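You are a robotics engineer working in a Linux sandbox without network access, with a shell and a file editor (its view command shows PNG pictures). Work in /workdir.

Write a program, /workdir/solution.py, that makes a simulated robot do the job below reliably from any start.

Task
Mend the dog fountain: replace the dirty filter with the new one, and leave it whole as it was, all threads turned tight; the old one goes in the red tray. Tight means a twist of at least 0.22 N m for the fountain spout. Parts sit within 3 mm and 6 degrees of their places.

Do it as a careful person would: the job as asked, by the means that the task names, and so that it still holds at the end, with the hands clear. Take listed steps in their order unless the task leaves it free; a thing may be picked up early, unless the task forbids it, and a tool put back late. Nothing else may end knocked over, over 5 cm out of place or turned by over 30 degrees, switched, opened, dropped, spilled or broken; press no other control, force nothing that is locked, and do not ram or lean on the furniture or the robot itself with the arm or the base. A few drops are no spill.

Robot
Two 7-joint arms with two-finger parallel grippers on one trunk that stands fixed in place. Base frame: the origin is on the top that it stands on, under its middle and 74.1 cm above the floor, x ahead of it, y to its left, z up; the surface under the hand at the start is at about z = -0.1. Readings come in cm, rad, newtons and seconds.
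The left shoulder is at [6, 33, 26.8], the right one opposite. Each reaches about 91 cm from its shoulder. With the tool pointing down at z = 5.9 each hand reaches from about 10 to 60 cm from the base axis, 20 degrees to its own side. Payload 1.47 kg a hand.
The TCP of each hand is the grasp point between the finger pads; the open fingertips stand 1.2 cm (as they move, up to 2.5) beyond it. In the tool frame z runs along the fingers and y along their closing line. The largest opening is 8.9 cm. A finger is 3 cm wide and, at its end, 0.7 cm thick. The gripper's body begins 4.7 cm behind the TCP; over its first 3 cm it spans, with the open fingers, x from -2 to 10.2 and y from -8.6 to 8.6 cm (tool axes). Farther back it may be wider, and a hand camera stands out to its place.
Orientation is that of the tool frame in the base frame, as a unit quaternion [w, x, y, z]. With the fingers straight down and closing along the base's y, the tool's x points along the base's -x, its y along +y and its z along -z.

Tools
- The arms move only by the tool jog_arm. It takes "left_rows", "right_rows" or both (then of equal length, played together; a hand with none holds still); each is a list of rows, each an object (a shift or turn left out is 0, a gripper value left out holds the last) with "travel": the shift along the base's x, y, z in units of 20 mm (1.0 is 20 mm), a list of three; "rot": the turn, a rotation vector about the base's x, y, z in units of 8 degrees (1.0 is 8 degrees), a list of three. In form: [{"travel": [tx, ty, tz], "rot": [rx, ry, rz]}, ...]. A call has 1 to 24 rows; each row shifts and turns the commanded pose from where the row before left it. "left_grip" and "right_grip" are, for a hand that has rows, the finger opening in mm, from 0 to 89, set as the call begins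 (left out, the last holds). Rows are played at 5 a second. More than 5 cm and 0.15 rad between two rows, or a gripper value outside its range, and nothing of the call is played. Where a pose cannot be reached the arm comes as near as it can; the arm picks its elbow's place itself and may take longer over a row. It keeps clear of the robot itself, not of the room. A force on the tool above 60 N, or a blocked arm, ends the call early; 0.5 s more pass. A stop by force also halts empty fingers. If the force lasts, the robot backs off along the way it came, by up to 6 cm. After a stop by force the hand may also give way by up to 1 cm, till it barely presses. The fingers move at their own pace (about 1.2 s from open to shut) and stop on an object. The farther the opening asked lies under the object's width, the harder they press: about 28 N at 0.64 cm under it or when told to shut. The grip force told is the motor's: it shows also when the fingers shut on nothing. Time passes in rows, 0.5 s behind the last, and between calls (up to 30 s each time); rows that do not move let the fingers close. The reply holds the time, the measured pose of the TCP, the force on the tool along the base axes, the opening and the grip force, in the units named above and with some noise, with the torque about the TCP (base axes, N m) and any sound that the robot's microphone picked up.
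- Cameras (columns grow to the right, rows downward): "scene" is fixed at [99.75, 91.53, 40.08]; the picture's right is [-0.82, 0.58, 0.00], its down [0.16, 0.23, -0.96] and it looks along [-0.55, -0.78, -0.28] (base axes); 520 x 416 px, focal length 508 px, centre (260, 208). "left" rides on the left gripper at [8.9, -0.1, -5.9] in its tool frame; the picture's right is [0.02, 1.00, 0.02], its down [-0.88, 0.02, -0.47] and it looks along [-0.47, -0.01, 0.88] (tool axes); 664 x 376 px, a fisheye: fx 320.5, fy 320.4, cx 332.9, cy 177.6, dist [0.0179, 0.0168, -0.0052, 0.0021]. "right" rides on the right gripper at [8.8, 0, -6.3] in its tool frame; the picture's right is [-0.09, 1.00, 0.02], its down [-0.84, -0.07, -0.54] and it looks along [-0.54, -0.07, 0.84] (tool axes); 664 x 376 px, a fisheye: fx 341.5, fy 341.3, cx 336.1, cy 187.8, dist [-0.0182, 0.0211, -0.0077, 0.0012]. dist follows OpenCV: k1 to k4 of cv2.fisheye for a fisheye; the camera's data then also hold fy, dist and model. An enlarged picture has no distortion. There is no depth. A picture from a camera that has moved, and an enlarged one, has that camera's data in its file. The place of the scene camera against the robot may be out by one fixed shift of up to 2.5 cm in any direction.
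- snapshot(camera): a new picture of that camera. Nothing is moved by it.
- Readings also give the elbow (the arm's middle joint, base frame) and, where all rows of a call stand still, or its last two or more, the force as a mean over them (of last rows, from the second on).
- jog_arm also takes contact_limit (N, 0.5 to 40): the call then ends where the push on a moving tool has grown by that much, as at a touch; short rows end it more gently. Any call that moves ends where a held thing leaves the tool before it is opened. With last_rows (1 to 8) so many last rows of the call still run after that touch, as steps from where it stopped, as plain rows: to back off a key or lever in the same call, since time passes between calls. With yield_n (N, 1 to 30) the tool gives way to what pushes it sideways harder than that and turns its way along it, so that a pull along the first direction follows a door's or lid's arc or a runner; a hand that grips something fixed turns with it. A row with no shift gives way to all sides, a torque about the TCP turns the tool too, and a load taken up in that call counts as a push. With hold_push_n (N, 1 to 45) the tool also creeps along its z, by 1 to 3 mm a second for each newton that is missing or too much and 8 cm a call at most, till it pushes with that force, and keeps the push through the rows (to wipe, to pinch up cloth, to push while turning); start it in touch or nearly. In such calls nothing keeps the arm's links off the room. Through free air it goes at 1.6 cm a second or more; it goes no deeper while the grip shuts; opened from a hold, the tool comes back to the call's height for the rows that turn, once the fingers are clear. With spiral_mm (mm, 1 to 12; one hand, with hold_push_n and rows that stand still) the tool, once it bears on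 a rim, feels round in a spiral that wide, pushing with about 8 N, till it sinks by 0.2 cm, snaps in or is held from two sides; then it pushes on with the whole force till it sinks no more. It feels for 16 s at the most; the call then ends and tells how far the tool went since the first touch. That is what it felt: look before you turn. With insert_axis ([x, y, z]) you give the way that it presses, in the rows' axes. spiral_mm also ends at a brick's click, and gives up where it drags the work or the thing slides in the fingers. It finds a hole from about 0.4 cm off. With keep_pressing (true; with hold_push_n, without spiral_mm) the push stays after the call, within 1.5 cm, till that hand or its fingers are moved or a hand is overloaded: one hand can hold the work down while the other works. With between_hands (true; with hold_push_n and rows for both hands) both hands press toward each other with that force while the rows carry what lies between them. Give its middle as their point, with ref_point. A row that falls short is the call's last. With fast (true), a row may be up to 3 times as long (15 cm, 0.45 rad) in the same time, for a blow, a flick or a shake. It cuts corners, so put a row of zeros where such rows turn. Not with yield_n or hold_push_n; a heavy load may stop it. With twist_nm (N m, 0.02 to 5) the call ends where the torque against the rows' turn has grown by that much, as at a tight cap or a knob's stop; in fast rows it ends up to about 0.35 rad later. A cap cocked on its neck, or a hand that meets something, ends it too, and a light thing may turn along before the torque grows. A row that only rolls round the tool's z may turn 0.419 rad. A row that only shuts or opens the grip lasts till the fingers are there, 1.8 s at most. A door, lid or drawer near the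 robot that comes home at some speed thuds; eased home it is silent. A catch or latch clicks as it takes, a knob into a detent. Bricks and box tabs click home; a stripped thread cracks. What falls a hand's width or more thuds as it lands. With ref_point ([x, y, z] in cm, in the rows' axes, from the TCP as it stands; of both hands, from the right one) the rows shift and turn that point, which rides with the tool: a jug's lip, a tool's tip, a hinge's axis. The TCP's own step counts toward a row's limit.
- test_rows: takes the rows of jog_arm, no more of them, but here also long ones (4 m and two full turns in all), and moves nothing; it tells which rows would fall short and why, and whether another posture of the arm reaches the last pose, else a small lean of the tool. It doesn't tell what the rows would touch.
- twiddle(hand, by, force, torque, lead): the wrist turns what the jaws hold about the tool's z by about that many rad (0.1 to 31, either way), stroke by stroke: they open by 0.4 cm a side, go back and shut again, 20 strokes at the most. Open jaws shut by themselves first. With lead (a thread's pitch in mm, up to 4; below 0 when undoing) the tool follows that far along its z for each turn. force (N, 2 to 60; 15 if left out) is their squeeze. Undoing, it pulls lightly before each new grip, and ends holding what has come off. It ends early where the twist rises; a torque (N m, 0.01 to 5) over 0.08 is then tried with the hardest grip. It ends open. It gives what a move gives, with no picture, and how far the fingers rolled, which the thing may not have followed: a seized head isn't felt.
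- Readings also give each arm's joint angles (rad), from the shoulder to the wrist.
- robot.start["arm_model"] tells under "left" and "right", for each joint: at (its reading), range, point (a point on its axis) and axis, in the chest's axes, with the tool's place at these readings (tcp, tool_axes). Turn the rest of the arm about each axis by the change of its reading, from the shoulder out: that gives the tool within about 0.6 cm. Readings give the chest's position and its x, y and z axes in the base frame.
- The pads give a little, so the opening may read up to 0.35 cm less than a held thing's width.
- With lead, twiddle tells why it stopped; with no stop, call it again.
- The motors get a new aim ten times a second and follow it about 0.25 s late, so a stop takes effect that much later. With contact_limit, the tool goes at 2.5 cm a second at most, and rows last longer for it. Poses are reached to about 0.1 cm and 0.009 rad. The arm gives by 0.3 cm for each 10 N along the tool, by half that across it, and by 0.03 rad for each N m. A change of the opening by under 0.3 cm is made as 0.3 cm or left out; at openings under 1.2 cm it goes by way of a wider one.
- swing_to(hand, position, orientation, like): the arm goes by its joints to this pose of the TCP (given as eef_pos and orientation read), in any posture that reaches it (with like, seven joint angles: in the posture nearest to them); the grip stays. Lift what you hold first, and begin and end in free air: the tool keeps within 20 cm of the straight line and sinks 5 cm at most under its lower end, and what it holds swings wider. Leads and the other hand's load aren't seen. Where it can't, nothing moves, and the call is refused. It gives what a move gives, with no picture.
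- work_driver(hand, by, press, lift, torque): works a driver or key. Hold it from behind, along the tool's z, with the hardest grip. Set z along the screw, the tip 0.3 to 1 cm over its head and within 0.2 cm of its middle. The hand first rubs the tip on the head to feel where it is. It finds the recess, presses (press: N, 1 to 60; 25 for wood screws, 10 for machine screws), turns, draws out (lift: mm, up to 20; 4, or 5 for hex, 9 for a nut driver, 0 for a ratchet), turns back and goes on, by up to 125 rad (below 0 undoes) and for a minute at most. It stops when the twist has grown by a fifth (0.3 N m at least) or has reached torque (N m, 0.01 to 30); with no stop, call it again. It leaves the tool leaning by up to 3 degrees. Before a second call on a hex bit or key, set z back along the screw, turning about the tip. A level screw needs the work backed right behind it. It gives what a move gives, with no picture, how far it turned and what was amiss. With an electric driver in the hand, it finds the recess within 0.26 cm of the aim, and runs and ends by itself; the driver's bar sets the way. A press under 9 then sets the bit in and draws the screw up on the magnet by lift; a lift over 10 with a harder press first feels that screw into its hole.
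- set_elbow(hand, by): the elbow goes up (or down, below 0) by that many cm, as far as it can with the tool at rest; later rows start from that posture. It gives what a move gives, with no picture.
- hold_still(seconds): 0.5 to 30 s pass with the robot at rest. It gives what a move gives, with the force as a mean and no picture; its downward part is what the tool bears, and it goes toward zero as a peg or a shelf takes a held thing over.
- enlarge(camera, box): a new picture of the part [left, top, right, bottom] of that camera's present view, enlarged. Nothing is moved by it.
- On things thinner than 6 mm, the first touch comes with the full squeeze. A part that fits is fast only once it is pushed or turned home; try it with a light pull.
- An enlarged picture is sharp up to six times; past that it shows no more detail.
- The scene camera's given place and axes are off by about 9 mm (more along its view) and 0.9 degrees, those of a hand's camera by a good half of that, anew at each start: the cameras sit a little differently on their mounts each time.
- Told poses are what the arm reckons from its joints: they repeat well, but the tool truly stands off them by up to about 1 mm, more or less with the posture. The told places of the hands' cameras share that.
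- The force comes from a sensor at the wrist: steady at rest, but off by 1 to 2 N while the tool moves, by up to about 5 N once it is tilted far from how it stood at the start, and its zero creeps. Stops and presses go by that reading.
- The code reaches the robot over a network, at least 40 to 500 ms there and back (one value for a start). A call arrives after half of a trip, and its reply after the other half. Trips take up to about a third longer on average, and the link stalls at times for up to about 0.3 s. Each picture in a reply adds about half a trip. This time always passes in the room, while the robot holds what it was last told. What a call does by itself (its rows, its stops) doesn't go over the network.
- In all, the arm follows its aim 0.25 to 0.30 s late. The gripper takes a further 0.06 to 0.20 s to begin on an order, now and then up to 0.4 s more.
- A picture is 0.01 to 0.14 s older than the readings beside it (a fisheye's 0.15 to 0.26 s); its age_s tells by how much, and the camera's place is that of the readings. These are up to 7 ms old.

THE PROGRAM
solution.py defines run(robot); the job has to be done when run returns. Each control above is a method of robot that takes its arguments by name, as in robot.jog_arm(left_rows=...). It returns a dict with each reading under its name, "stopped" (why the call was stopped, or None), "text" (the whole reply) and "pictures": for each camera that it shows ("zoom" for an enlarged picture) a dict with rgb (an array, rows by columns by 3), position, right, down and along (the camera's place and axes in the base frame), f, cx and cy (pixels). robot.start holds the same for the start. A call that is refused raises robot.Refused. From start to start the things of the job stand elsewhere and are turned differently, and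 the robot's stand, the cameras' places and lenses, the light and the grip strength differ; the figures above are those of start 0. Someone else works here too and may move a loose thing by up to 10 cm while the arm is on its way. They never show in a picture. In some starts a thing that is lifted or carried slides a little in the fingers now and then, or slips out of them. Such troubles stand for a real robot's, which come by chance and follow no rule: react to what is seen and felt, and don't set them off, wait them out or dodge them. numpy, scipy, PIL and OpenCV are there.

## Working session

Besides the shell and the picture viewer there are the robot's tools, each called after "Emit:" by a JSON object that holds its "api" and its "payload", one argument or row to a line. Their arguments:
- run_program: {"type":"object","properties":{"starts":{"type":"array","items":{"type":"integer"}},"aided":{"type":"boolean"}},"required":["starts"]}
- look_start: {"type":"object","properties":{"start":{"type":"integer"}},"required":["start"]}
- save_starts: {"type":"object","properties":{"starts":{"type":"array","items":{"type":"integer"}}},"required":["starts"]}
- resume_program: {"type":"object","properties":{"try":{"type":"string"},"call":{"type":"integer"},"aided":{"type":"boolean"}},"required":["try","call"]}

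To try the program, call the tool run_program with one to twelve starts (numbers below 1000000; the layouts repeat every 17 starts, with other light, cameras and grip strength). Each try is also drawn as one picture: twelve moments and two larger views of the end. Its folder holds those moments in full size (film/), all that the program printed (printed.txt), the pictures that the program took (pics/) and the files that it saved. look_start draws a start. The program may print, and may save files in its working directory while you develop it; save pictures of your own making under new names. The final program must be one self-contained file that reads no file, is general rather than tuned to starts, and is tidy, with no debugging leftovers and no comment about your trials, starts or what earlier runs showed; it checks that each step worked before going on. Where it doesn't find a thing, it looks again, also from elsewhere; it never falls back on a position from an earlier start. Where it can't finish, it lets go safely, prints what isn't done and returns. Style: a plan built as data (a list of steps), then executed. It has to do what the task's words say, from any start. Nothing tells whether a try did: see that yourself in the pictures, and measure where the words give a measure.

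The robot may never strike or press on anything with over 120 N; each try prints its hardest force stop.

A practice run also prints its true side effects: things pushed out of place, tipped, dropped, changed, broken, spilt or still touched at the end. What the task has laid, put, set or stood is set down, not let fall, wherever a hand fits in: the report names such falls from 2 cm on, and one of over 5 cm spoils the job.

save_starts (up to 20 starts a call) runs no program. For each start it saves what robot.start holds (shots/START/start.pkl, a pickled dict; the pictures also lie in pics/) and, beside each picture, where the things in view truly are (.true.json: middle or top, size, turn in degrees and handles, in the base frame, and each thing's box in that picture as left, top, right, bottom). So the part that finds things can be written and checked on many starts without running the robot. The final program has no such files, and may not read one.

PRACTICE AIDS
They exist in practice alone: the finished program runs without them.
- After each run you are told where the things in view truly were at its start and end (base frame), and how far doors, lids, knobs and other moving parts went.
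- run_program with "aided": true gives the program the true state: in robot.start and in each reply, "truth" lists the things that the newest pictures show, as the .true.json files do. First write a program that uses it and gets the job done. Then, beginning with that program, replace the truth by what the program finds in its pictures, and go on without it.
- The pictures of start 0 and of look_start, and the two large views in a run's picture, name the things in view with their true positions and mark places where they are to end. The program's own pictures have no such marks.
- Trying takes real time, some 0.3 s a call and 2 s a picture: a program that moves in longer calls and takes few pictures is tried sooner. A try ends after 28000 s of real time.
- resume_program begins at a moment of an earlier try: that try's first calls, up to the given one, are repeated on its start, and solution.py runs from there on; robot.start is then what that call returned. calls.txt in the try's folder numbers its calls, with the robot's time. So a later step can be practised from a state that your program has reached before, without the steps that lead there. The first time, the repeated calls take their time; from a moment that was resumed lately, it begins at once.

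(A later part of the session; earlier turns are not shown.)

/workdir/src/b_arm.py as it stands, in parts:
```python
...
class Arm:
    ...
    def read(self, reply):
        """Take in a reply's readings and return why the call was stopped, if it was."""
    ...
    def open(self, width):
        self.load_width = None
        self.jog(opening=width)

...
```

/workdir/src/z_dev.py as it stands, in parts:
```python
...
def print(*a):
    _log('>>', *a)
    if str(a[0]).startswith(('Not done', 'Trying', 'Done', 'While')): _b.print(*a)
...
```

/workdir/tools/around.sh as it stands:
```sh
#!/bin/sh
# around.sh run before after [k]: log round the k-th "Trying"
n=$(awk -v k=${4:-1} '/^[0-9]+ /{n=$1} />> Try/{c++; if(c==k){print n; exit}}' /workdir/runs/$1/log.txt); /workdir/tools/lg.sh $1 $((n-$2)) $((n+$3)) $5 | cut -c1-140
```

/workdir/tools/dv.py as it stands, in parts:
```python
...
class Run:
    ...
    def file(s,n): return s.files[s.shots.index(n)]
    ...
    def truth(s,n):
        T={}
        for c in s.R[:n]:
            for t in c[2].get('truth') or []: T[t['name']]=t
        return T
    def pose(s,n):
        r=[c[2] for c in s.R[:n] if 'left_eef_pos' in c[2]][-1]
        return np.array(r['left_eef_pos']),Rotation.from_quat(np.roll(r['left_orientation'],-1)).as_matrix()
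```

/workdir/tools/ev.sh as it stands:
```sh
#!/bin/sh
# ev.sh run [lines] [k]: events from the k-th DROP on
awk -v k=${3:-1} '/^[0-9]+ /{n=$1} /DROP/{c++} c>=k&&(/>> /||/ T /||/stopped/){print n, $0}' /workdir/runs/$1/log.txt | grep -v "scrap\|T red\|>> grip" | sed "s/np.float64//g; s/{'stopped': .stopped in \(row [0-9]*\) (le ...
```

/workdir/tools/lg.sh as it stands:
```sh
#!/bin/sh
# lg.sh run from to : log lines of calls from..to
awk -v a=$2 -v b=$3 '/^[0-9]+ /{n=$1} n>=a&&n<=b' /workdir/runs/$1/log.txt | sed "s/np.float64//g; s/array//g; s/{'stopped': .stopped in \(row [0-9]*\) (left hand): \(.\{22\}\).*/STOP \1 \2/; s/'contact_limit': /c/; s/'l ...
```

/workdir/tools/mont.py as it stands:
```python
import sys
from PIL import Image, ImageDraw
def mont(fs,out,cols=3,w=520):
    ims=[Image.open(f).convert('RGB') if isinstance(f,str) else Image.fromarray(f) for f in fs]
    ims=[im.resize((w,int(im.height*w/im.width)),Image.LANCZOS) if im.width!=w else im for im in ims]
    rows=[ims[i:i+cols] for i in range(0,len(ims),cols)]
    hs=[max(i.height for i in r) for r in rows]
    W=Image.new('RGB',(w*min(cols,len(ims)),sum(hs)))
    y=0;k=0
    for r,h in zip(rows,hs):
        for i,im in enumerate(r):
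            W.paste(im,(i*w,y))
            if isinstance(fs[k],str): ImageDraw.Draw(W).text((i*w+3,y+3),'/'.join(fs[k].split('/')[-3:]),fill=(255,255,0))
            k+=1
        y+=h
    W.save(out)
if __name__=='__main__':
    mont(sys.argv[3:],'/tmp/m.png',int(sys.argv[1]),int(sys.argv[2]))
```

Emit:
{"api": "run_program", "payload": {
  "starts": [1,2,3,5,7,8,10,12,13,14,15,16],
  "aided": true
}}

```text
start 1: the program ran to its end; ended at 1303 s after 451 calls; force stops 0; side effects: fountain spout was dropped, not set down; picture: runs/030_start1/film.png
truly, at the start (base frame, cm): fountain bowl middle [43.9, 20.5, 6.4], turned 149.0 degrees; new filter middle [72.4, -5.5, 1.9], turned 113.0 degrees; filter cage middle [43.9, 20.5, 6.1], turned 149.0 degrees; drinking dish middle [43.9, 20.5, 9.7], turned 149.0 degrees; fountain spout middle [43.9, 20.5, 12.9], turned 81.0 degrees; dirty filter middle [43.9, 20.5, 5.8], turned 149.0 degrees; fountain scrap top [9.2, 13.8, -0.1], turned -176.0 degrees; dog fountain leaflet middle [33.3, -10.0, 12.8], turned 169.0 degrees
truly, at the end (base frame, cm): fountain bowl middle [43.6, 20.7, 6.4], turned 151.0 degrees; new filter middle [72.4, -5.5, 1.9], turned 113.0 degrees; filter cage middle [43.6, 20.6, 6.1], turned 151.0 degrees; drinking dish middle [66.4, 22.8, 0.9], turned 159.0 degrees; fountain spout middle [38.6, 18.4, 1.8], turned -102.0 degrees; dirty filter middle [43.6, 20.7, 5.8], turned 151.0 degrees; dog fountain leaflet middle [33.3, -10.0, 12.8], turned 169.0 degrees; yellow t-shirt middle [41.3, -33.8, 2.7], its own corners (two of the hem, then the upper outer ends) [[42.5, -25.9, -0.3], [41.8, -33.2, -0.3], [30.7, -36.5, -0.4], [50.0, -30.0, -0.4]], the middle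 of its top edge [37.4, -41.5, 0.0], 20% lying open
DROP ('spout', 0)
Trying to unscrew the spout: the part slipped out of the fingers
Trying to unscrew the spout: the spout is nowhere to be seen
Trying to unscrew the spout: the spout is nowhere to be seen
Trying to unscrew the spout: the spout is nowhere to be seen
Trying to unscrew the spout: the spout is nowhere to be seen
Trying to unscrew the spout: the spout is nowhere to be seen
Trying to unscrew the spout: the spout is no longer where it was
Trying to unscrew the spout: the left hand did not get to its place (stopped in row 9 (left hand): the force on the tool changed by as much as was asked; the commanded pose now lies on the row's line, as far along as the tool got)
Not done: unscrew the spout; take the dish off; take the cage off; put the dirty filter in the red tray; fit the new filter; fit the cage; fit the dish; fit the spout; screw the spout tight; push the parts tray back if it was drawn; take the hands away

start 2: the program ran to its end; ended at 1313 s after 597 calls; force stops 0; side effects: none; picture: runs/030_start2/film.png
truly, at the start (base frame, cm): fountain bowl middle [45.6, 24.5, 5.9], turned -167.0 degrees; new filter middle [81.6, 3.1, 1.9], turned 139.0 degrees; filter cage middle [45.6, 24.5, 5.6], turned -167.0 degrees; drinking dish middle [45.6, 24.5, 8.9], turned -167.0 degrees; fountain spout middle [45.6, 24.5, 11.5], turned -167.0 degrees; dirty filter middle [45.6, 24.5, 5.3], turned -167.0 degrees; fountain scrap top [17.7, 9.3, 0.2], turned -177.0 degrees; dog fountain leaflet middle [48.5, -7.3, 13.0], turned -178.0 degrees; red tray middle [17.7, 9.3, 1.6], turned -177.0 degrees; yellow t-shirt middle [56.2, -31.4, 3.0], its own corners (two of the hem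, then the upper outer ends) [[55.5, -23.5, -0.1], [56.5, -30.7, -0.1], [46.5, -36.6, -0.1], [63.7, -25.7, -0.1]], the middle of its top edge [54.2, -39.8, 0.3], 20% lying open
truly, at the end (base frame, cm): fountain bowl middle [45.5, 24.6, 5.9], turned -166.0 degrees; new filter middle [45.5, 24.6, 5.3], turned -150.0 degrees; filter cage middle [45.5, 24.5, 5.6], turned -26.0 degrees; drinking dish middle [45.5, 24.5, 8.9], turned -165.0 degrees; fountain spout middle [45.5, 24.6, 11.5], turned 150.0 degrees; dirty filter middle [17.6, 9.3, 1.9], turned 59.0 degrees; fountain scrap top [17.7, 9.3, 0.2], turned -177.0 degrees; dog fountain leaflet middle [48.5, -7.3, 13.0], turned -178.0 degrees
DROP ('spout', 0)
Trying to unscrew the spout: the part slipped out of the fingers
Trying to take the cage off: the left fingers stopped at 4.64 cm, not at 5.6
Trying to take the cage off: the left fingers stopped at 0.76 cm, not at 5.6
DROP ('new filter', 1)
Trying to fit the new filter: the part slipped out of the fingers
Done: the new filter is in, the spout is tight and the old filter is in the red tray.

start 3: the program ran to its end; ended at 677 s after 341 calls; force stops 0; side effects: none; picture: runs/030_start3/film.png
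truly, at the start (base frame, cm): fountain bowl middle [45.9, 24.9, 5.9], turned 132.0 degrees; new filter middle [78.1, -2.7, 1.8], turned -19.0 degrees; filter cage middle [45.9, 24.9, 5.6], turned 132.0 degrees; drinking dish middle [45.9, 24.9, 8.9], turned 132.0 degrees; fountain spout middle [45.9, 24.9, 11.7], turned 6.0 degrees; dirty filter middle [45.9, 24.9, 5.3], turned 132.0 degrees; fountain scrap top [10.3, 13.0, 0.0], turned 167.0 degrees; dog fountain leaflet middle [43.6, -15.2, 12.9], turned 169.0 degrees
truly, at the end (base frame, cm): fountain bowl middle [45.3, 25.1, 5.9], turned 135.0 degrees; new filter middle [45.3, 25.1, 5.3], turned -46.0 degrees; filter cage middle [58.2, 23.0, 3.0], turned 113.0 degrees; drinking dish middle [61.5, 22.4, 4.3], turned 120.0 degrees; fountain spout middle [27.1, 14.1, 1.0], turned 112.0 degrees; dirty filter middle [10.5, 13.3, 1.8], turned -24.0 degrees; fountain scrap top [10.3, 12.8, 0.0], turned 167.0 degrees; dog fountain leaflet middle [43.6, -15.2, 12.9], turned 169.0 degrees
DROP ('spout', 0)
Trying to unscrew the spout: the part slipped out of the fingers
DROP ('dish', 1)
Trying to fit the dish: the part slipped out of the fingers
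Trying to fit the dish: the left hand did not get to its place (stopped in row 11 (left hand): the force on the tool changed by as much as was asked; the commanded pose now lies on the row's line, as far along as the tool got)
Trying to fit the dish: the left hand did not get to its place (stopped in row 8 (left hand): the force on the tool changed by as much as was asked; the commanded pose now lies on the row's line, as far along as the tool got)
Trying to fit the dish: the left hand did not get to its place (stopped in row 11 (left hand): the force on the tool changed by as much as was asked; the commanded pose now lies on the row's line, as far along as the tool got)
Trying to fit the dish: the dish is no longer where it was
Trying to fit the dish: the dish is no longer where it was
Trying to fit the dish: the dish is no longer where it was
Trying to fit the dish: the dish is no longer where it was
Not done: fit the dish; fit the spout; screw the spout tight; push the parts tray back if it was drawn; take the hands away

start 5: the program ran to its end; ended at 917 s after 476 calls; force stops 0; side effects: none; picture: runs/030_start5/film.png
truly, at the start (base frame, cm): fountain bowl middle [53.7, 23.5, 6.6], turned 160.0 degrees; new filter middle [81.8, 10.1, 2.2], turned 150.0 degrees; filter cage middle [53.7, 23.5, 6.3], turned 160.0 degrees; drinking dish middle [53.7, 23.5, 9.8], turned 160.0 degrees; fountain spout middle [53.7, 23.5, 12.7], turned 160.0 degrees; dirty filter middle [53.7, 23.5, 6.0], turned 160.0 degrees; fountain scrap top [17.9, 14.0, 0.4], turned 161.0 degrees; dog fountain leaflet middle [46.1, -8.2, 13.2], turned 175.0 degrees; red tray middle [17.9, 14.0, 1.6], turned 161.0 degrees; yellow t-shirt middle [55.6,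 -30.4, 3.2], its own corners (two of the hem, then the upper outer ends) [[55.9, -22.5, 0.1], [56.1, -29.7, 0.1], [45.4, -34.4, 0.1], [63.8, -25.6, 0.1]], the middle of its top edge [52.7, -38.5, 0.5], 20% lying open
truly, at the end (base frame, cm): fountain bowl middle [54.1, 23.2, 6.6], turned 159.0 degrees; new filter middle [54.1, 23.2, 6.0], turned 120.0 degrees; filter cage middle [54.2, 23.3, 6.3], turned 154.0 degrees; drinking dish middle [54.1, 23.3, 9.8], turned 158.0 degrees; fountain spout middle [54.1, 23.2, 12.7], turned -114.0 degrees; dirty filter middle [18.0, 13.9, 2.2], turned 161.0 degrees; fountain scrap top [17.9, 14.0, 0.4], turned 161.0 degrees; dog fountain leaflet middle [46.1, -8.2, 13.2], turned 175.0 degrees
DROP ('spout', 0)
Trying to unscrew the spout: the part slipped out of the fingers
DROP ('dirty filter', 0)
Trying to put the dirty filter in the red tray: the part slipped out of the fingers
Done: the new filter is in, the spout is tight and the old filter is in the red tray.

start 7: the program ran to its end; ended at 755 s after 416 calls; force stops 0; side effects: none; picture: runs/030_start7/film.png
truly, at the start (base frame, cm): fountain bowl middle [51.1, 14.8, 5.6], turned 137.0 degrees; new filter middle [78.1, 2.8, 1.7], turned -60.0 degrees; filter cage middle [51.1, 14.8, 5.3], turned 137.0 degrees; drinking dish middle [51.1, 14.8, 8.5], turned 137.0 degrees; fountain spout middle [51.1, 14.8, 11.2], turned 64.0 degrees; dirty filter middle [51.1, 14.8, 5.0], turned 137.0 degrees; fountain scrap top [16.8, 18.2, 0.0], turned -174.0 degrees; dog fountain leaflet middle [32.9, -13.8, 12.9], turned 168.0 degrees; red tray middle [16.8, 18.2, 1.3], turned -174.0 degrees
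truly, at the end (base frame, cm): fountain bowl middle [51.1, 14.9, 5.6], turned 138.0 degrees; new filter middle [78.1, 2.8, 1.7], turned -60.0 degrees; filter cage middle [41.1, 19.8, 2.6], turned 27.0 degrees; drinking dish middle [24.5, 29.6, 1.5], turned -28.0 degrees; fountain spout middle [31.2, 8.4, 1.0], turned -108.0 degrees; dirty filter middle [51.1, 14.9, 5.0], turned 138.0 degrees; fountain scrap top [16.8, 18.2, 0.0], turned -174.0 degrees; dog fountain leaflet middle [32.9, -13.8, 12.9], turned 168.0 degrees
DROP ('spout', 0)
Trying to unscrew the spout: the part slipped out of the fingers
DROP ('dish', 0)
Trying to take the dish off: the part slipped out of the fingers
Trying to take the dish off: the dish is nowhere to be seen
Trying to take the dish off: the dish is nowhere to be seen
Trying to take the dish off: the dish is nowhere to be seen
Trying to take the dish off: the dish is nowhere to be seen
Trying to take the dish off: the dish is nowhere to be seen
Trying to take the dish off: the dish is nowhere to be seen
Trying to take the dish off: the dish is nowhere to be seen
Not done: take the dish off; take the cage off; put the dirty filter in the red tray; fit the new filter; fit the cage; fit the dish; fit the spout; screw the spout tight; push the parts tray back if it was drawn; take the hands away

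start 8: the program ran to its end; ended at 816 s after 451 calls; force stops 0; side effects: none; picture: runs/030_start8/film.png
truly, at the start (base frame, cm): fountain bowl middle [47.4, 16.2, 5.4], turned -163.0 degrees; new filter middle [89.8, 10.8, 1.5], turned -14.0 degrees; filter cage middle [47.4, 16.2, 5.1], turned -163.0 degrees; drinking dish middle [47.4, 16.2, 8.3], turned -163.0 degrees; fountain spout middle [47.4, 16.2, 10.8], turned -163.0 degrees; dirty filter middle [47.4, 16.2, 4.8], turned -163.0 degrees; fountain scrap top [21.4, 5.8, -0.2], turned 154.0 degrees; dog fountain leaflet middle [55.6, -10.4, 12.7], turned -179.0 degrees; red tray middle [21.4, 5.8, 1.2], turned 154.0 degrees
truly, at the end (base frame, cm): fountain bowl middle [47.1, 15.9, 5.4], turned -164.0 degrees; new filter middle [47.1, 15.9, 4.8], turned -105.0 degrees; filter cage middle [47.2, 16.0, 5.1], turned 4.0 degrees; drinking dish middle [47.2, 16.0, 8.3], turned -170.0 degrees; fountain spout middle [47.1, 15.9, 10.8], turned 150.0 degrees; dirty filter middle [21.3, 5.6, 1.5], turned 107.0 degrees; fountain scrap top [21.4, 5.8, -0.2], turned 154.0 degrees; dog fountain leaflet middle [55.6, -10.4, 12.7], turned -179.0 degrees
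DROP ('spout', 0)
Trying to unscrew the spout: the part slipped out of the fingers
Trying to take the dish off: the part slipped out of the fingers
DROP ('cage', 0)
Trying to take the cage off: the part slipped out of the fingers
Done: the new filter is in, the spout is tight and the old filter is in the red tray.

start 10: the program ran to its end; ended at 762 s after 403 calls; force stops 0; side effects: none; picture: runs/030_start10/film.png
truly, at the start (base frame, cm): fountain bowl middle [50.3, 13.3, 5.7], turned -164.0 degrees; new filter middle [80.5, -1.1, 1.8], turned 138.0 degrees; drinking dish middle [50.3, 13.3, 8.7], turned -164.0 degrees; fountain spout middle [50.3, 13.3, 11.4], turned 85.0 degrees; fountain scrap top [17.5, 13.0, 0.1], turned 172.0 degrees; dog fountain leaflet middle [44.4, -12.3, 13.0], turned 168.0 degrees; red tray middle [17.5, 13.0, 1.4], turned 172.0 degrees; yellow t-shirt middle [46.5, -37.1, 2.9], its own corners (two of the hem, then the upper outer ends) [[47.6, -29.3, -0.1], [47.0, -36.5, -0.1], [35.9, -40.0, -0.2], [55.1, -33.3, -0.2]], the middle of its top edge [42.6, -44.9, 0.2], 20% lying open
truly, at the end (base frame, cm): fountain bowl middle [51.0, 12.7, 5.7], turned -169.0 degrees; drinking dish middle [51.1, 12.6, 8.6], turned -162.0 degrees; fountain spout middle [51.0, 12.7, 11.2], turned 156.0 degrees; dirty filter middle [17.9, 12.8, 1.8], turned 133.0 degrees; fountain scrap top [17.5, 13.0, 0.1], turned 172.0 degrees; dog fountain leaflet middle [44.4, -12.3, 13.0], turned 168.0 degrees
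DROP ('spout', 0)
Trying to unscrew the spout: the part slipped out of the fingers
Trying to unscrew the spout: the left fingers stopped at 0.0 cm, not at 3.0
Done: the new filter is in, the spout is tight and the old filter is in the red tray.

start 12: the program ran to its end; ended at 1016 s after 495 calls; force stops 0; side effects: none; picture: runs/030_start12/film.png
truly, at the start (base frame, cm): fountain bowl middle [54.5, 16.4, 6.4], turned 168.0 degrees; new filter middle [88.5, 5.5, 1.9], turned 30.0 degrees; filter cage middle [54.5, 16.4, 6.1], turned 168.0 degrees; drinking dish middle [54.5, 16.4, 9.7], turned 168.0 degrees; fountain spout middle [54.5, 16.4, 12.8], turned 108.0 degrees; dirty filter middle [54.5, 16.4, 5.8], turned 168.0 degrees; fountain scrap top [20.3, 7.5, 0.0], turned 162.0 degrees; dog fountain leaflet middle [55.5, -8.5, 12.9], turned 176.0 degrees; red tray middle [20.3, 7.5, 1.3], turned 162.0 degrees; yellow t-shirt middle [59.5, -34.2, 2.8], its own corners (two of the hem, then the upper outer ends) [[59.6, -26.3, -0.3], [60.0, -33.5, -0.3], [49.4, -38.5, -0.3], [67.5, -29.2, -0.3]], the middle of its top edge [56.8, -42.4, 0.1], 20% lying open
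truly, at the end (base frame, cm): fountain bowl middle [54.2, 16.0, 6.4], turned 169.0 degrees; new filter middle [54.2, 16.0, 5.8], turned -56.0 degrees; filter cage middle [54.3, 16.0, 6.1], turned 166.0 degrees; drinking dish middle [54.3, 16.0, 9.7], turned 168.0 degrees; fountain spout middle [54.2, 16.0, 12.6], turned -143.0 degrees; dirty filter middle [20.5, 7.5, 1.9], turned -73.0 degrees; fountain scrap top [20.3, 7.5, 0.0], turned 162.0 degrees; dog fountain leaflet middle [55.5, -8.5, 12.9], turned 176.0 degrees
DROP ('spout', 0)
Trying to unscrew the spout: the part slipped out of the fingers
DROP ('dirty filter', 0)
Trying to put the dirty filter in the red tray: the part slipped out of the fingers
Done: the new filter is in, the spout is tight and the old filter is in the red tray.

start 13: the program ran to its end; ended at 653 s after 344 calls; force stops 2, the hardest at 73 N; side effects: none; picture: runs/030_start13/film.png
truly, at the start (base frame, cm): fountain bowl middle [53.5, 14.8, 5.8], turned 173.0 degrees; new filter middle [86.9, -4.5, 1.8], turned 41.0 degrees; filter cage middle [53.5, 14.8, 5.5], turned 173.0 degrees; drinking dish middle [53.5, 14.8, 8.7], turned 173.0 degrees; fountain spout middle [53.5, 14.8, 11.3], turned -102.0 degrees; dirty filter middle [53.5, 14.8, 5.2], turned 173.0 degrees; fountain scrap top [19.8, 13.8, 0.2], turned 151.0 degrees; dog fountain leaflet middle [52.8, -12.4, 13.0], turned 173.0 degrees
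truly, at the end (base frame, cm): fountain bowl middle [53.9, 14.0, 5.8], turned 168.0 degrees; new filter middle [53.9, 14.0, 5.2], turned -33.0 degrees; filter cage middle [53.9, 13.9, 5.5], turned 169.0 degrees; drinking dish middle [53.9, 13.9, 8.7], turned 169.0 degrees; fountain spout middle [22.3, -2.4, 1.1], turned -101.0 degrees; dirty filter middle [19.8, 13.6, 1.8], turned 85.0 degrees; fountain scrap top [19.8, 13.8, 0.2], turned 151.0 degrees; dog fountain leaflet middle [52.8, -12.4, 13.0], turned 173.0 degrees; red tray middle [19.8, 13.8, 1.5], turned 151.0 degrees
DROP ('spout', 0)
Trying to unscrew the spout: the part slipped out of the fingers
Trying to fit the spout: the left hand can't get to its place
Trying to fit the spout: the left hand can't get to its place
Trying to fit the spout: the left hand did not get to its place (stopped in row 5 (left hand): the arm was blocked (hand on the other arm); the commanded pose is now the measured one)
Trying to fit the spout: the left hand can't get to its place
Trying to fit the spout: the left hand can't get to its place
Trying to fit the spout: the left hand can't get to its place
Trying to fit the spout: it found no way there; nothing moved
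Trying to fit the spout: it found no way there; nothing moved
While letting go: it found no way there; nothing moved
While letting go: it found no way there; nothing moved
Not done: fit the spout; screw the spout tight; push the parts tray back if it was drawn; take the hands away

start 14: the program ran to its end; ended at 614 s after 289 calls; force stops 0; side effects: none; picture: runs/030_start14/film.png
truly, at the start (base frame, cm): fountain bowl middle [42.2, 23.9, 5.0], turned 173.0 degrees; new filter middle [73.8, 26.7, 1.1], turned 76.0 degrees; filter cage middle [42.2, 23.9, 4.8], turned 173.0 degrees; drinking dish middle [42.2, 23.9, 7.9], turned 173.0 degrees; fountain spout middle [42.2, 23.9, 10.6], turned -40.0 degrees; dirty filter middle [42.2, 23.9, 4.5], turned 173.0 degrees; fountain scrap top [10.6, 16.4, -0.6], turned -150.0 degrees; dog fountain leaflet middle [47.7, -1.8, 12.3], turned -171.0 degrees; yellow t-shirt middle [58.2, -23.1, 2.2], its own corners (two of the hem, then the upper outer ends) [[56.4, -15.4, -0.8], [58.5, -22.4, -0.8], [49.4, -29.7, -0.9], [64.8, -16.4, -0.9]], the middle of its top edge [57.4, -31.7, -0.5], 20% lying open
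truly, at the end (base frame, cm): fountain bowl middle [42.0, 23.6, 5.0], turned 173.0 degrees; new filter middle [42.8, 9.4, 1.3], turned 43.0 degrees; filter cage middle [55.4, 40.4, 1.0], turned -149.0 degrees; drinking dish middle [55.4, 40.4, 4.2], turned -149.0 degrees; fountain spout middle [60.7, 19.5, 0.4], turned -82.0 degrees; dirty filter middle [10.4, 16.9, 1.1], turned 46.0 degrees; dog fountain leaflet middle [47.7, -1.9, 12.3], turned -171.0 degrees
DROP ('new filter', 1)
Trying to fit the new filter: the part slipped out of the fingers
Trying to fit the new filter: the part slipped out of the fingers
Trying to fit the new filter: the left hand did not get to its place (stopped in row 8 (left hand): the force on the tool changed by as much as was asked; the commanded pose now lies on the row's line, as far along as the tool got)
Trying to fit the new filter: the left hand did not get to its place (stopped in row 9 (left hand): the force on the tool changed by as much as was asked; the commanded pose now lies on the row's line, as far along as the tool got)
Trying to fit the new filter: the left hand did not get to its place (stopped in row 10 (left hand): the force on the tool changed by as much as was asked; the commanded pose now lies on the row's line, as far along as the tool got)
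Trying to fit the new filter: the left hand did not get to its place (stopped in row 11 (left hand): the force on the tool changed by as much as was asked; the commanded pose now lies on the row's line, as far along as the tool got)
Trying to fit the new filter: the left hand did not get to its place (stopped in row 9 (left hand): the force on the tool changed by as much as was asked; the commanded pose now lies on the row's line, as far along as the tool got)
Trying to fit the new filter: the left hand did not get to its place (stopped in row 10 (left hand): the force on the tool changed by as much as was asked; the commanded pose now lies on the row's line, as far along as the tool got)
Not done: fit the new filter; fit the cage; fit the dish; fit the spout; screw the spout tight; push the parts tray back if it was drawn; take the hands away

start 15: the program ran to its end; ended at 802 s after 423 calls; force stops 0; side effects: fountain spout was dropped, not set down; picture: runs/030_start15/film.png
truly, at the start (base frame, cm): fountain bowl middle [49.4, 14.5, 5.3], turned 165.0 degrees; new filter middle [83.4, 7.5, 1.2], turned 147.0 degrees; filter cage middle [49.4, 14.5, 5.0], turned 165.0 degrees; drinking dish middle [49.4, 14.5, 8.3], turned 165.0 degrees; fountain spout middle [49.4, 14.5, 11.0], turned -97.0 degrees; dirty filter middle [49.4, 14.5, 4.7], turned 165.0 degrees; fountain scrap top [17.2, 8.9, -0.5], turned -129.0 degrees; dog fountain leaflet middle [48.8, -13.9, 12.3], turned -178.0 degrees; red tray middle [17.2, 8.9, 0.9], turned -129.0 degrees; yellow t-shirt middle [57.0, -34.6, 2.3], its own corners (two of the hem, then the upper outer ends) [[56.4, -26.7, -0.8], [57.4, -33.9, -0.8], [47.3, -39.7, -0.8], [64.6,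 -28.9, -0.8]], the middle of its top edge [54.9, -43.0, -0.4], 20% lying open
truly, at the end (base frame, cm): fountain bowl middle [49.1, 14.4, 5.3], turned 167.0 degrees; new filter middle [49.1, 14.4, 4.7], turned -134.0 degrees; filter cage middle [49.2, 14.5, 5.0], turned 165.0 degrees; drinking dish middle [49.2, 14.5, 8.3], turned 165.0 degrees; fountain spout middle [26.7, 12.8, 0.5], turned 48.0 degrees; dirty filter middle [17.6, 9.2, 1.2], turned 73.0 degrees; fountain scrap top [17.7, 9.0, -0.5], turned -128.0 degrees; dog fountain leaflet middle [48.8, -13.9, 12.3], turned -178.0 degrees
DROP ('new filter', 1)
Trying to fit the new filter: the part slipped out of the fingers
DROP ('spout', 1)
Trying to fit the spout: the part slipped out of the fingers
Trying to fit the spout: the left hand did not get to its place (stopped in row 6 (left hand): the force on the tool changed by as much as was asked; the commanded pose now lies on the row's line, as far along as the tool got)
Trying to fit the spout: the left hand did not get to its place (stopped in row 6 (left hand): the force on the tool changed by as much as was asked; the commanded pose now lies on the row's line, as far along as the tool got)
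Trying to fit the spout: the left hand did not get to its place (stopped in row 6 (left hand): the force on the tool changed by as much as was asked; the commanded pose now lies on the row's line, as far along as the tool got)
Trying to fit the spout: the left hand did not get to its place (stopped in row 6 (left hand): the force on the tool changed by as much as was asked; the commanded pose now lies on the row's line, as far along as the tool got)
Trying to fit the spout: the left hand did not get to its place (stopped in row 7 (left hand): the force on the tool changed by as much as was asked; the commanded pose now lies on the row's line, as far along as the tool got)
Trying to fit the spout: the left hand did not get to its place (stopped in row 6 (left hand): the force on the tool changed by as much as was asked; the commanded pose now lies on the row's line, as far along as the tool got)
Trying to fit the spout: the left hand did not get to its place (stopped in row 6 (left hand): the force on the tool changed by as much as was asked; the commanded pose now lies on the row's line, as far along as the tool got)
Not done: fit the spout; screw the spout tight; push the parts tray back if it was drawn; take the hands away

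start 16: the program ran to its end; ended at 1704 s after 655 calls; force stops 0; side effects: fountain spout on the floor; picture: runs/030_start16/film.png
truly, at the start (base frame, cm): fountain bowl middle [52.1, 27.0, 6.3], turned 152.0 degrees; new filter middle [83.6, 12.5, 2.1], turned 77.0 degrees; filter cage middle [52.1, 27.0, 6.0], turned 152.0 degrees; drinking dish middle [52.1, 27.0, 9.4], turned 152.0 degrees; fountain spout middle [52.1, 27.0, 12.3], turned 31.0 degrees; dirty filter middle [52.1, 27.0, 5.7], turned 152.0 degrees; fountain scrap top [16.3, 15.4, 0.3], turned -166.0 degrees; dog fountain leaflet middle [52.0, -2.9, 13.1], turned -179.0 degrees; red tray middle [16.3, 15.4, 1.7], turned -166.0 degrees
truly, at the end (base frame, cm): fountain bowl middle [52.4, 26.8, 6.3], turned 154.0 degrees; new filter middle [52.4, 26.8, 5.7], turned 69.0 degrees; filter cage middle [52.4, 26.8, 6.0], turned 154.0 degrees; drinking dish middle [31.0, 28.8, 1.2], turned 122.0 degrees; fountain spout middle [83.4, 96.3, -72.5], turned -158.0 degrees; dirty filter middle [16.4, 15.6, 2.1], turned 34.0 degrees; fountain scrap top [16.3, 15.4, 0.3], turned -166.0 degrees; dog fountain leaflet middle [52.4, -5.7, 13.1], turned 176.0 degrees
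DROP ('new filter', 1)
Trying to fit the new filter: the part slipped out of the fingers
DROP ('spout', 1)
Trying to fit the spout: the part slipped out of the fingers
Trying to fit the spout: the spout is nowhere to be seen
Trying to fit the spout: the spout is no longer where it was
Trying to fit the spout: the spout is no longer where it was
Trying to fit the spout: the spout is no longer where it was
Trying to fit the spout: the spout is nowhere to be seen
Trying to fit the spout: the spout is nowhere to be seen
Trying to fit the spout: the spout is nowhere to be seen
Not done: fit the spout; screw the spout tight; push the parts tray back if it was drawn; take the hands away
```

```bash
cd /workdir && tools/around.sh 030_start13 7 6 1 q; echo; grep -n "berths" runs/030_start13/log.txt | cut -c1-250; for s in 8 14; do tools/around.sh 030_start$s 5 0 2; done
```

```text
81 149.0 jog l {c6} [53.85 14.28 17.45] F [0.1 -0.2 -0.3] w 3.0 q [ 0.8  0.2 -0.4  2.   0.1  1.   2.1] 
      T fountain spout [53.9 14.2 15.6] 0 15.0 [14.2 17.0]
    == free_bowl
82 150.3 jog r {'right_grip': 25.0} [46.69 7.87 6.19] F [0.7 0.4 0.3] w 2.48 q [ 0.6  0.4  0.2  2.1 -0.2  0.4  1.7] 
83 153.6 jog r  [40.7 1.84 36.88] F [0.4 0.4 0.1] w 2.48 q [ 0.5 -0.2  0.2  1.9  0.   1.1  1.5] 
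84 155.1 swi r  [32.0 -17.03 43.0] F [0.4 0.2 0.5] w 2.48 q [ 0.5 -0.7  0.   2.2  0.   1.5  1.5] 
  == set_down
85 156.5 jog l  [53.85 14.36 20.43] F [0.2 -0.1 -0.4] w 3.0 q [ 0.8  0.2 -0.4  1.9  0.1  1.1  2.1] 
      T fountain spout [53.9 14.3 18.6] 0 15.0 [17.2 19.9]
86 158.5 jog l  [61.83 19.12 20.42] F [0.2 -0.2 -0.1] w 3.0 q [ 0.6  0.4 -0.5  1.6  0.2  1.2  2. ] 
      T fountain spout [61.8 19.0 18.6] 0 15.0 [17.2 19.9]
>> DROP ('spout' 0) [61.83 19.12 20.42]
87 160.6 jog l {g36.0} [67.03 22.2 20.4] F [0.0 -0.3 0.0] w 3.6 q [ 0.5  0.6 -0.4  1.4  0.3  1.3  1.9] {'heard': 'thud'}
      T fountain spout [76.7 28.6 1.1] 179 98.0 [-0.3 2.5]
88 162.9 jog l {g0.0} [67.03 22.21 20.4] F [0.0 -0.2 0.0] w 0.0 q [ 0.5  0.6 -0.4  1.4  0.3  1.3  1.9] 
>> Trying to unscrew the spout: the part slipped out of the fingers
== recover
89 164.7 jog l {g40.0} [67.03 22.21 20.4] F [0.2 -0.2 0.2] w 4.0 q [ 0.5  0.6 -0.4  1.4  0.3  1.3  1.9] 
90 165.6 jog l {c8} [67.03 22.23 20.5] F [0.1 0.0 -0.1] w 4.0 q [ 0.5  0.6 -0.4  1.4  0.3  1.3  1.9] 
  == free_bowl
  == raise_hands
91 166.9 jog r  [32.0 -17.03 42.98] F [0.4 0.6 0.1] w 2.48 q [ 0.5 -0.7  0.   2.2  0.   1.5  1.5] 
92 167.8 swi r  [32.0 -17.03 42.98] F [0.4 0.4 0.0] w 2.48 q [ 0.5 -0.7  0.   2.2  0.   1.5  1.5] 
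93 170.1 jog l  [65.94 22.43 38.01] F [0.3 -0.3 0.2] w 4.0 q [ 0.3  0.7 -0.4  0.7  0.3  1.8  1.9] 
94 173.2 swi l  [46.69 22.63 38.01] F [0.1 -0.3 0.1] w 4.0 q [ 0.2 -0.4  0.   2.   0.   1.3 -0. ] 
== lay_aside spout
  == take spout
    == put_down
    == find_part spout

58:>> berths {'dish': array([35.51, 23.97, -0.18]), 'spout': array([69.91, 23.97, -0.18]), 'cage': array([33.91,  8.37, -0.18])} {'new filter': array([87.19, -5.05,  1.51])} [20.1  13.8   2.32]
126 223.8 jog l  [47.3 16.26 19.97] F [0.4 -0.1 0.0] w 4.57 
127 225.2 jog l {g40.2} [47.35 16.15 14.77] F [0.6 0.2 -0.1] w 4.03 
128 227.8 jog l {c4} [47.35 16.23 10.01] F [0.5 -0.4 0.1] w 4.03 
129 229.1 jog l  [47.34 16.24 10.12] F [0.6 -0.2 -0.2] w 4.03 
130 230.7 jog l {g0.0} [47.34 16.23 10.1] F [0.6 -0.4 0.1] w 2.56 
      T drinking dish [47.3 16.2 8.3] 0 -164.0 [7.0 9.5]
131 233.9 jog l {c6} [47.3 16.25 16.78] F [0.4 -0.2 -0.2] w 0.0 STOP row 14 the held thing left th
      T drinking dish [47.2 16.2 8.3] 0 -169.0 [7.1 9.5]
>> Trying to take the dish off: the part slipped out of the fingers
== recover
177 enlarge {'camera': 'left'}
>> fit new filter 1 guess [65.71 28.35  1.89] sup 0.93 [65.56 28.28  1.57] [ 0.51 -0.86 -0.  ]
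178 360.9 jog l  [65.51 28.27 7.86] F [0.2 0.5 0.1] w 6.19 
179 363.7 jog l {c5} [65.62 28.28 2.84] F [-0.1 0.5 0.1] w 6.19 
180 365.0 jog l  [65.63 28.28 2.85] F [0.1 0.3 0.2] w 6.19 
181 366.8 jog l {g0.0} [65.63 28.27 2.87] F [-0.2 0.3 0.4] w 4.51 
182 368.3 jog l  [65.6 28.3 6.88] F [-0.1 0.4 0.1] w 3.29 STOP row 4 the held thing left th
      T new filter [59.4 23.7 1.3] 90 -140.0 [-1.7 4.4]
>> Trying to fit the new filter: the part slipped out of the fingers
== recover
```

```bash
cd /workdir && tools/around.sh 030_start13 5 7 2 q | grep -v "==" ; tools/ev.sh 030_start13 100 | grep "lane\|T fountain spout" | tail -4;  tools/ev.sh 030_start16 300 2| grep -B4 "no longer" | head -10; python3 - <<'E'
exec(open('/workdir/tools/dv.py').read())
F=[]
for s,k in ((3,2),(7,2),(1,1),(14,1),(15,2)):
    R=Run('030_start%d'%s); L=R.log.split('\n'); i=[j for j,l in enumerate(L) if 'Trying' in l][-2 if s in (1,14) else -7 if s==3 else -3]
    n=[int(l.split()[0]) for l in L[i:] if 'snapshot' in l][0]; F.append(R.file(n))
mont(F,'/tmp/a.png',3,440)
E
```

```text
294 591.4 jog l {'hold_push_n': 4 'insert_axis': [0 0 -1]} [54.0 13.97 12.43] F [-0.5 1.4 5.0] w 1.84 q [ 0.1  0.3  0.3  2.  -0.1  0.9  0.1]
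295 593.1 jog l {g34.4} [53.97 13.98 12.42] F [0.4 0.2 0.1] w 3.44 q [ 0.1  0.3  0.3  2.  -0.1  0.9  0.1] 
296 594.8 jog l  [53.91 13.93 19.14] F [0.5 0.0 -0.1] w 3.44 q [ 0.1  0.2  0.3  1.9 -0.1  1.   0. ] 
>> feel_top -0.02
297 596.1 jog l  [53.96 14.01 20.41] F [0.4 0.1 0.0] w 3.44 q [ 0.1  0.2  0.3  1.9 -0.1  1.1  0. ] 
298 598.9 jog l  [41.87 -1.83 28.27] F [0.7 0.1 -0.1] w 3.44 q [ 0.3  0.1  0.5  1.8 -0.   1.3 -0.3] 
299 600.8 jog l  [29.9 -8.82 28.33] F [0.3 -0.1 -0.2] w 3.44 q [ 0.4  0.   0.6  1.9 -0.   1.3 -0.1] 
>> Trying to fit the spout: the left hand can't get to its place
300 602.1 jog l {g46.4} [29.93 -8.8 28.31] F [0.4 0.1 -0.1] w 4.63 q [ 0.4  0.   0.6  1.9 -0.   1.3 -0.1] 
301 603.6 jog l {c8} [29.93 -8.8 28.31] F [0.4 0.1 -0.2] w 4.63 q [ 0.4  0.   0.6  1.9 -0.   1.3 -0.1] 
302 604.9 jog r  [32.02 -17.03 42.98] F [-0.1 0.7 0.3] w 2.48 q [ 0.5 -0.7  0.   2.2  0.   1.5  1.5] 
303 605.8 swi r  [32.02 -17.03 42.98] F [-0.1 0.8 0.3] w 2.48 q [ 0.5 -0.7  0.   2.2  0.   1.5  1.5] 
304 608.0 jog l  [29.7 -8.69 31.56] F [-2.7 0.8 -7.3] w 4.63 q [-0.4  0.3  1.6  1.8 -0.3  1.4  0.1] 
>> Trying to fit the spout: the left hand can't get to its place
305 609.3 jog l {g58.3} [29.64 -8.68 31.74] F [-1.8 -1.1 -7.0] w 5.83 q [-0.4  0.3  1.6  1.8 -0.3  1.4  0.1] 
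306 610.4 jog l {c8} [29.76 -8.81 31.64] F [-3.8 1.6 -5.2] w 5.83 q [-0.4  0.3  1.6  1.8 -0.3  1.4  0.1] 
152 T fountain spout [22.2 -2.4 18.8] 0 -101.0 [17.5 20.2]
153 T fountain spout [22.2 -2.4 7.1] 1 -101.0 [5.7 8.5]
155 T fountain spout [22.3 -2.4 1.7] 1 -101.0 [0.3 3.1]
156 T fountain spout [22.3 -2.5 1.1] 0 -101.0 [-0.2 2.5]
383 >> fit spout 1 guess [16.95 16.69 4.52] sup 0.69 [25.57 24.21 12.6 ] [ 0.23 -0.97 0.08]
386 >> fit spout 95 guess [63.43 29.69 6.02] sup 0.56 [60.7 27.62 8.54] [0.99 0.03 0.1 ]
388 >> fit spout 1 guess [60.7 27.62 8.54] sup 0.57 [60.79 27.48 6.72] [1. 0.07 0.05]
391 >> fit spout 1 guess [60.7 27.62 8.54] sup 0.23 NONE
391 >> Trying to fit the spout: the spout is no longer where it was
--
412 >> fit spout 95 guess [47.4 24.12 8.54] sup 0.46 NONE
413 >> fit spout 95 guess [66.6 4.62 8.54] sup 0.54 NONE
416 >> fit spout 95 guess [63. 29.22 8.54] sup 0.56 [60.69 28.01 8.31] [0.99 0.05 0.12]
419 >> fit spout 1 guess [60.69 28.01 8.31] sup 0.26 NONE
```

View /tmp/a.png

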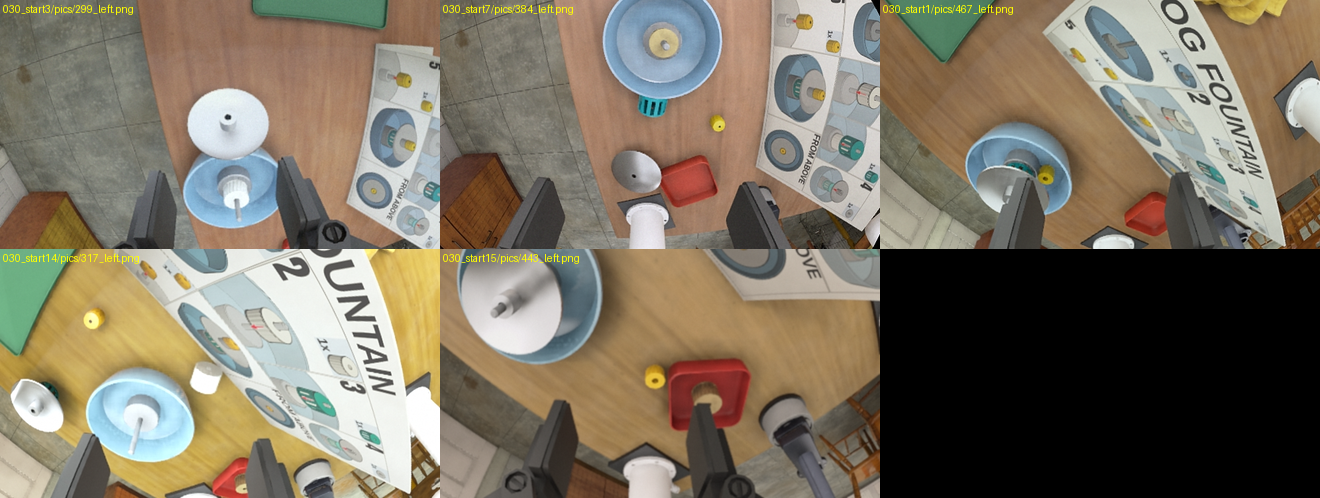

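```bash
cd /workdir && python3 - <<'E'
exec(open('/workdir/tools/dv.py').read())
for s,nm in ((15,'fountain spout'),(14,'new filter'),(1,'fountain spout'),(3,'drinking dish')):
    R=Run('030_start%d'%s); L=R.log.split('\n'); print(s)
    for j,l in enumerate(L):
        if 'Trying' in l and 'did not get' in l:
            k=j-1
            while not L[k][0].isdigit(): k-=1
            n=int(L[k].split()[0]); p,r=R.pose(n); T=R.truth(n)[nm]
            print(' ',n,p,'x',r[:,0],'F',R.R[n-1][2]['left_wrist_force'],'M',R.R[n-1][2]['left_moment'],T['centre'],T['tilt'])
E
tools/around.sh 030_start10 8 0 2 | grep -v "=="; tools/ev.sh 030_start2 300 | grep -B5 "0.76 cm"
```

```text
15
  322 [26.69 12.63  5.16] x [ 0.94  0.34 -0.  ] F [0.0, -0.4, 0.8] M [0.05, 0.0, -0.01] [26.7, 12.8, 0.5] 180
  337 [26.83 12.76  5.15] x [ 0.35 -0.93  0.  ] F [-0.4, 0.0, 1.2] M [0.06, 0.02, -0.01] [26.7, 12.8, 0.5] 180
  352 [26.72 12.57  5.16] x [ 0.94  0.35 -0.  ] F [-0.3, -0.4, 0.5] M [0.01, -0.04, 0.01] [26.7, 12.8, 0.5] 180
  367 [26.67 12.76  5.15] x [ 0.35 -0.94  0.01] F [-0.1, -0.2, 1.5] M [0.03, 0.0, 0.01] [26.7, 12.8, 0.5] 180
  382 [26.7  12.61  5.16] x [0.94 0.35 0.  ] F [-0.3, -0.7, 0.4] M [0.02, -0.02, 0.0] [26.7, 12.8, 0.5] 180
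  397 [26.78 12.74  5.15] x [ 0.36 -0.93 -0.  ] F [0.1, -0.2, 1.2] M [-0.01, 0.05, 0.02] [26.7, 12.8, 0.5] 180
  412 [26.75 12.55  5.15] x [0.94 0.35 0.  ] F [-0.4, -0.5, 1.8] M [0.01, 0.01, -0.02] [26.7, 12.8, 0.5] 180
14
  203 [42.93  9.24  4.59] x [ 0.67 -0.74 -0.  ] F [-0.3, 0.4, 0.4] M [-0.07, -0.04, 0.01] [42.8, 9.4, 1.3] 90
  218 [42.67  9.27  4.5 ] x [-0.74 -0.67  0.  ] F [-0.9, 1.1, 1.1] M [-0.06, 0.0, -0.02] [42.8, 9.4, 1.3] 90
  233 [42.91  9.26  4.28] x [ 0.67 -0.74  0.01] F [-0.1, 0.8, 1.0] M [-0.13, -0.03, 0.02] [42.8, 9.4, 1.3] 90
  248 [42.68  9.27  4.08] x [-0.74 -0.67 -0.  ] F [-0.6, 1.3, 1.5] M [-0.07, 0.01, -0.01] [42.8, 9.4, 1.3] 90
  263 [42.93  9.25  4.38] x [ 0.67 -0.74 -0.  ] F [0.0, 0.4, 0.3] M [-0.05, 0.03, 0.0] [42.8, 9.4, 1.3] 90
  278 [42.77  9.22  4.07] x [-0.74 -0.67 -0.  ] F [0.0, 1.5, 1.9] M [-0.07, 0.03, 0.01] [42.8, 9.4, 1.3] 90
1
  440 [38.66 18.42  5.1 ] x [-0.86 -0.51 -0.  ] F [-0.6, 0.0, 1.3] M [0.05, -0.09, -0.01] [38.6, 18.4, 1.8] 180
3
  246 [61.53 22.07  7.15] x [ 0.98 -0.19  0.01] F [1.7, -0.3, -0.2] M [0.04, -0.03, 0.01] [61.1, 22.2, 5.0] 56
  267 [61.12 21.97  8.82] x [0.28 0.96 0.  ] F [0.5, -0.1, 0.2] M [0.09, 0.04, -0.01] [61.0, 22.4, 4.9] 50
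  282 [61.44 22.45  6.89] x [ 0.98 -0.19  0.01] F [0.7, -0.6, -0.2] M [0.05, -0.01, 0.01] [61.3, 22.4, 4.4] 48
131 snapshot {'camera': 'left'}
      T filter cage [50.2 13.4 5.5] 0 -158.0 [3.5 7.4]
132 enlarge {'camera': 'left'}
>> fit spout 95 guess [58.43 29.31  1.56] sup 1.00 [58.19 29.35  1.16] [0.01 0.   1.  ]
133 251.1 jog l  [58.23 29.38 20.38] F [0.3 -0.2 -0.1] w 4.53 
134 252.9 jog l {g45.89} [58.19 29.38 9.68] F [0.3 -0.3 -0.1] w 4.53 
135 enlarge {'camera': 'left'}
>> fit spout 1 guess [58.19 29.35  1.16] sup 0.99 [58.16 29.4   1.11] [0.01 0.   1.  ]
136 254.4 jog l  [58.2 29.34 7.65] F [0.4 -0.4 0.3] w 4.53 
      T fountain spout [50.2 29.7 1.1] 0 37.0 [-0.3 2.5]
137 257.0 jog l {c5} [58.13 29.46 2.64] F [0.3 -0.2 0.3] w 4.53 
      T fountain spout [49.7 29.7 1.1] 0 37.0 [-0.3 2.5]
138 258.2 jog l  [58.19 29.37 2.65] F [0.1 -0.2 0.0] w 4.53 
139 260.0 jog l {g0.0} [58.2 29.36 2.64] F [0.3 -0.3 -0.2] w 0.0 
>> Trying to unscrew the spout: the left fingers stopped at 0.0 cm not at 3.0
224 T filter cage [59.1 35.6 3.1] 136 -140.0 [-0.6 6.9]
226 T filter cage [60.1 33.9 1.8] 180 -136.0 [-0.2 3.8]
232 >> fit cage 95 guess [59.29 34.65 2.36] sup 1.00 [60.1 33.98 1.75] [ 0. -0. -1.]
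235 >> fit cage 1 guess [60.1 33.98 1.75] sup 0.99 [60.13 33.92 1.8 ] [-0.01 0.01 -1. ]
239 T filter cage [61.3 36.0 1.8] 180 -124.0 [-0.2 3.8]
239 >> Trying to take the cage off: the left fingers stopped at 0.76 cm not at 5.6
```

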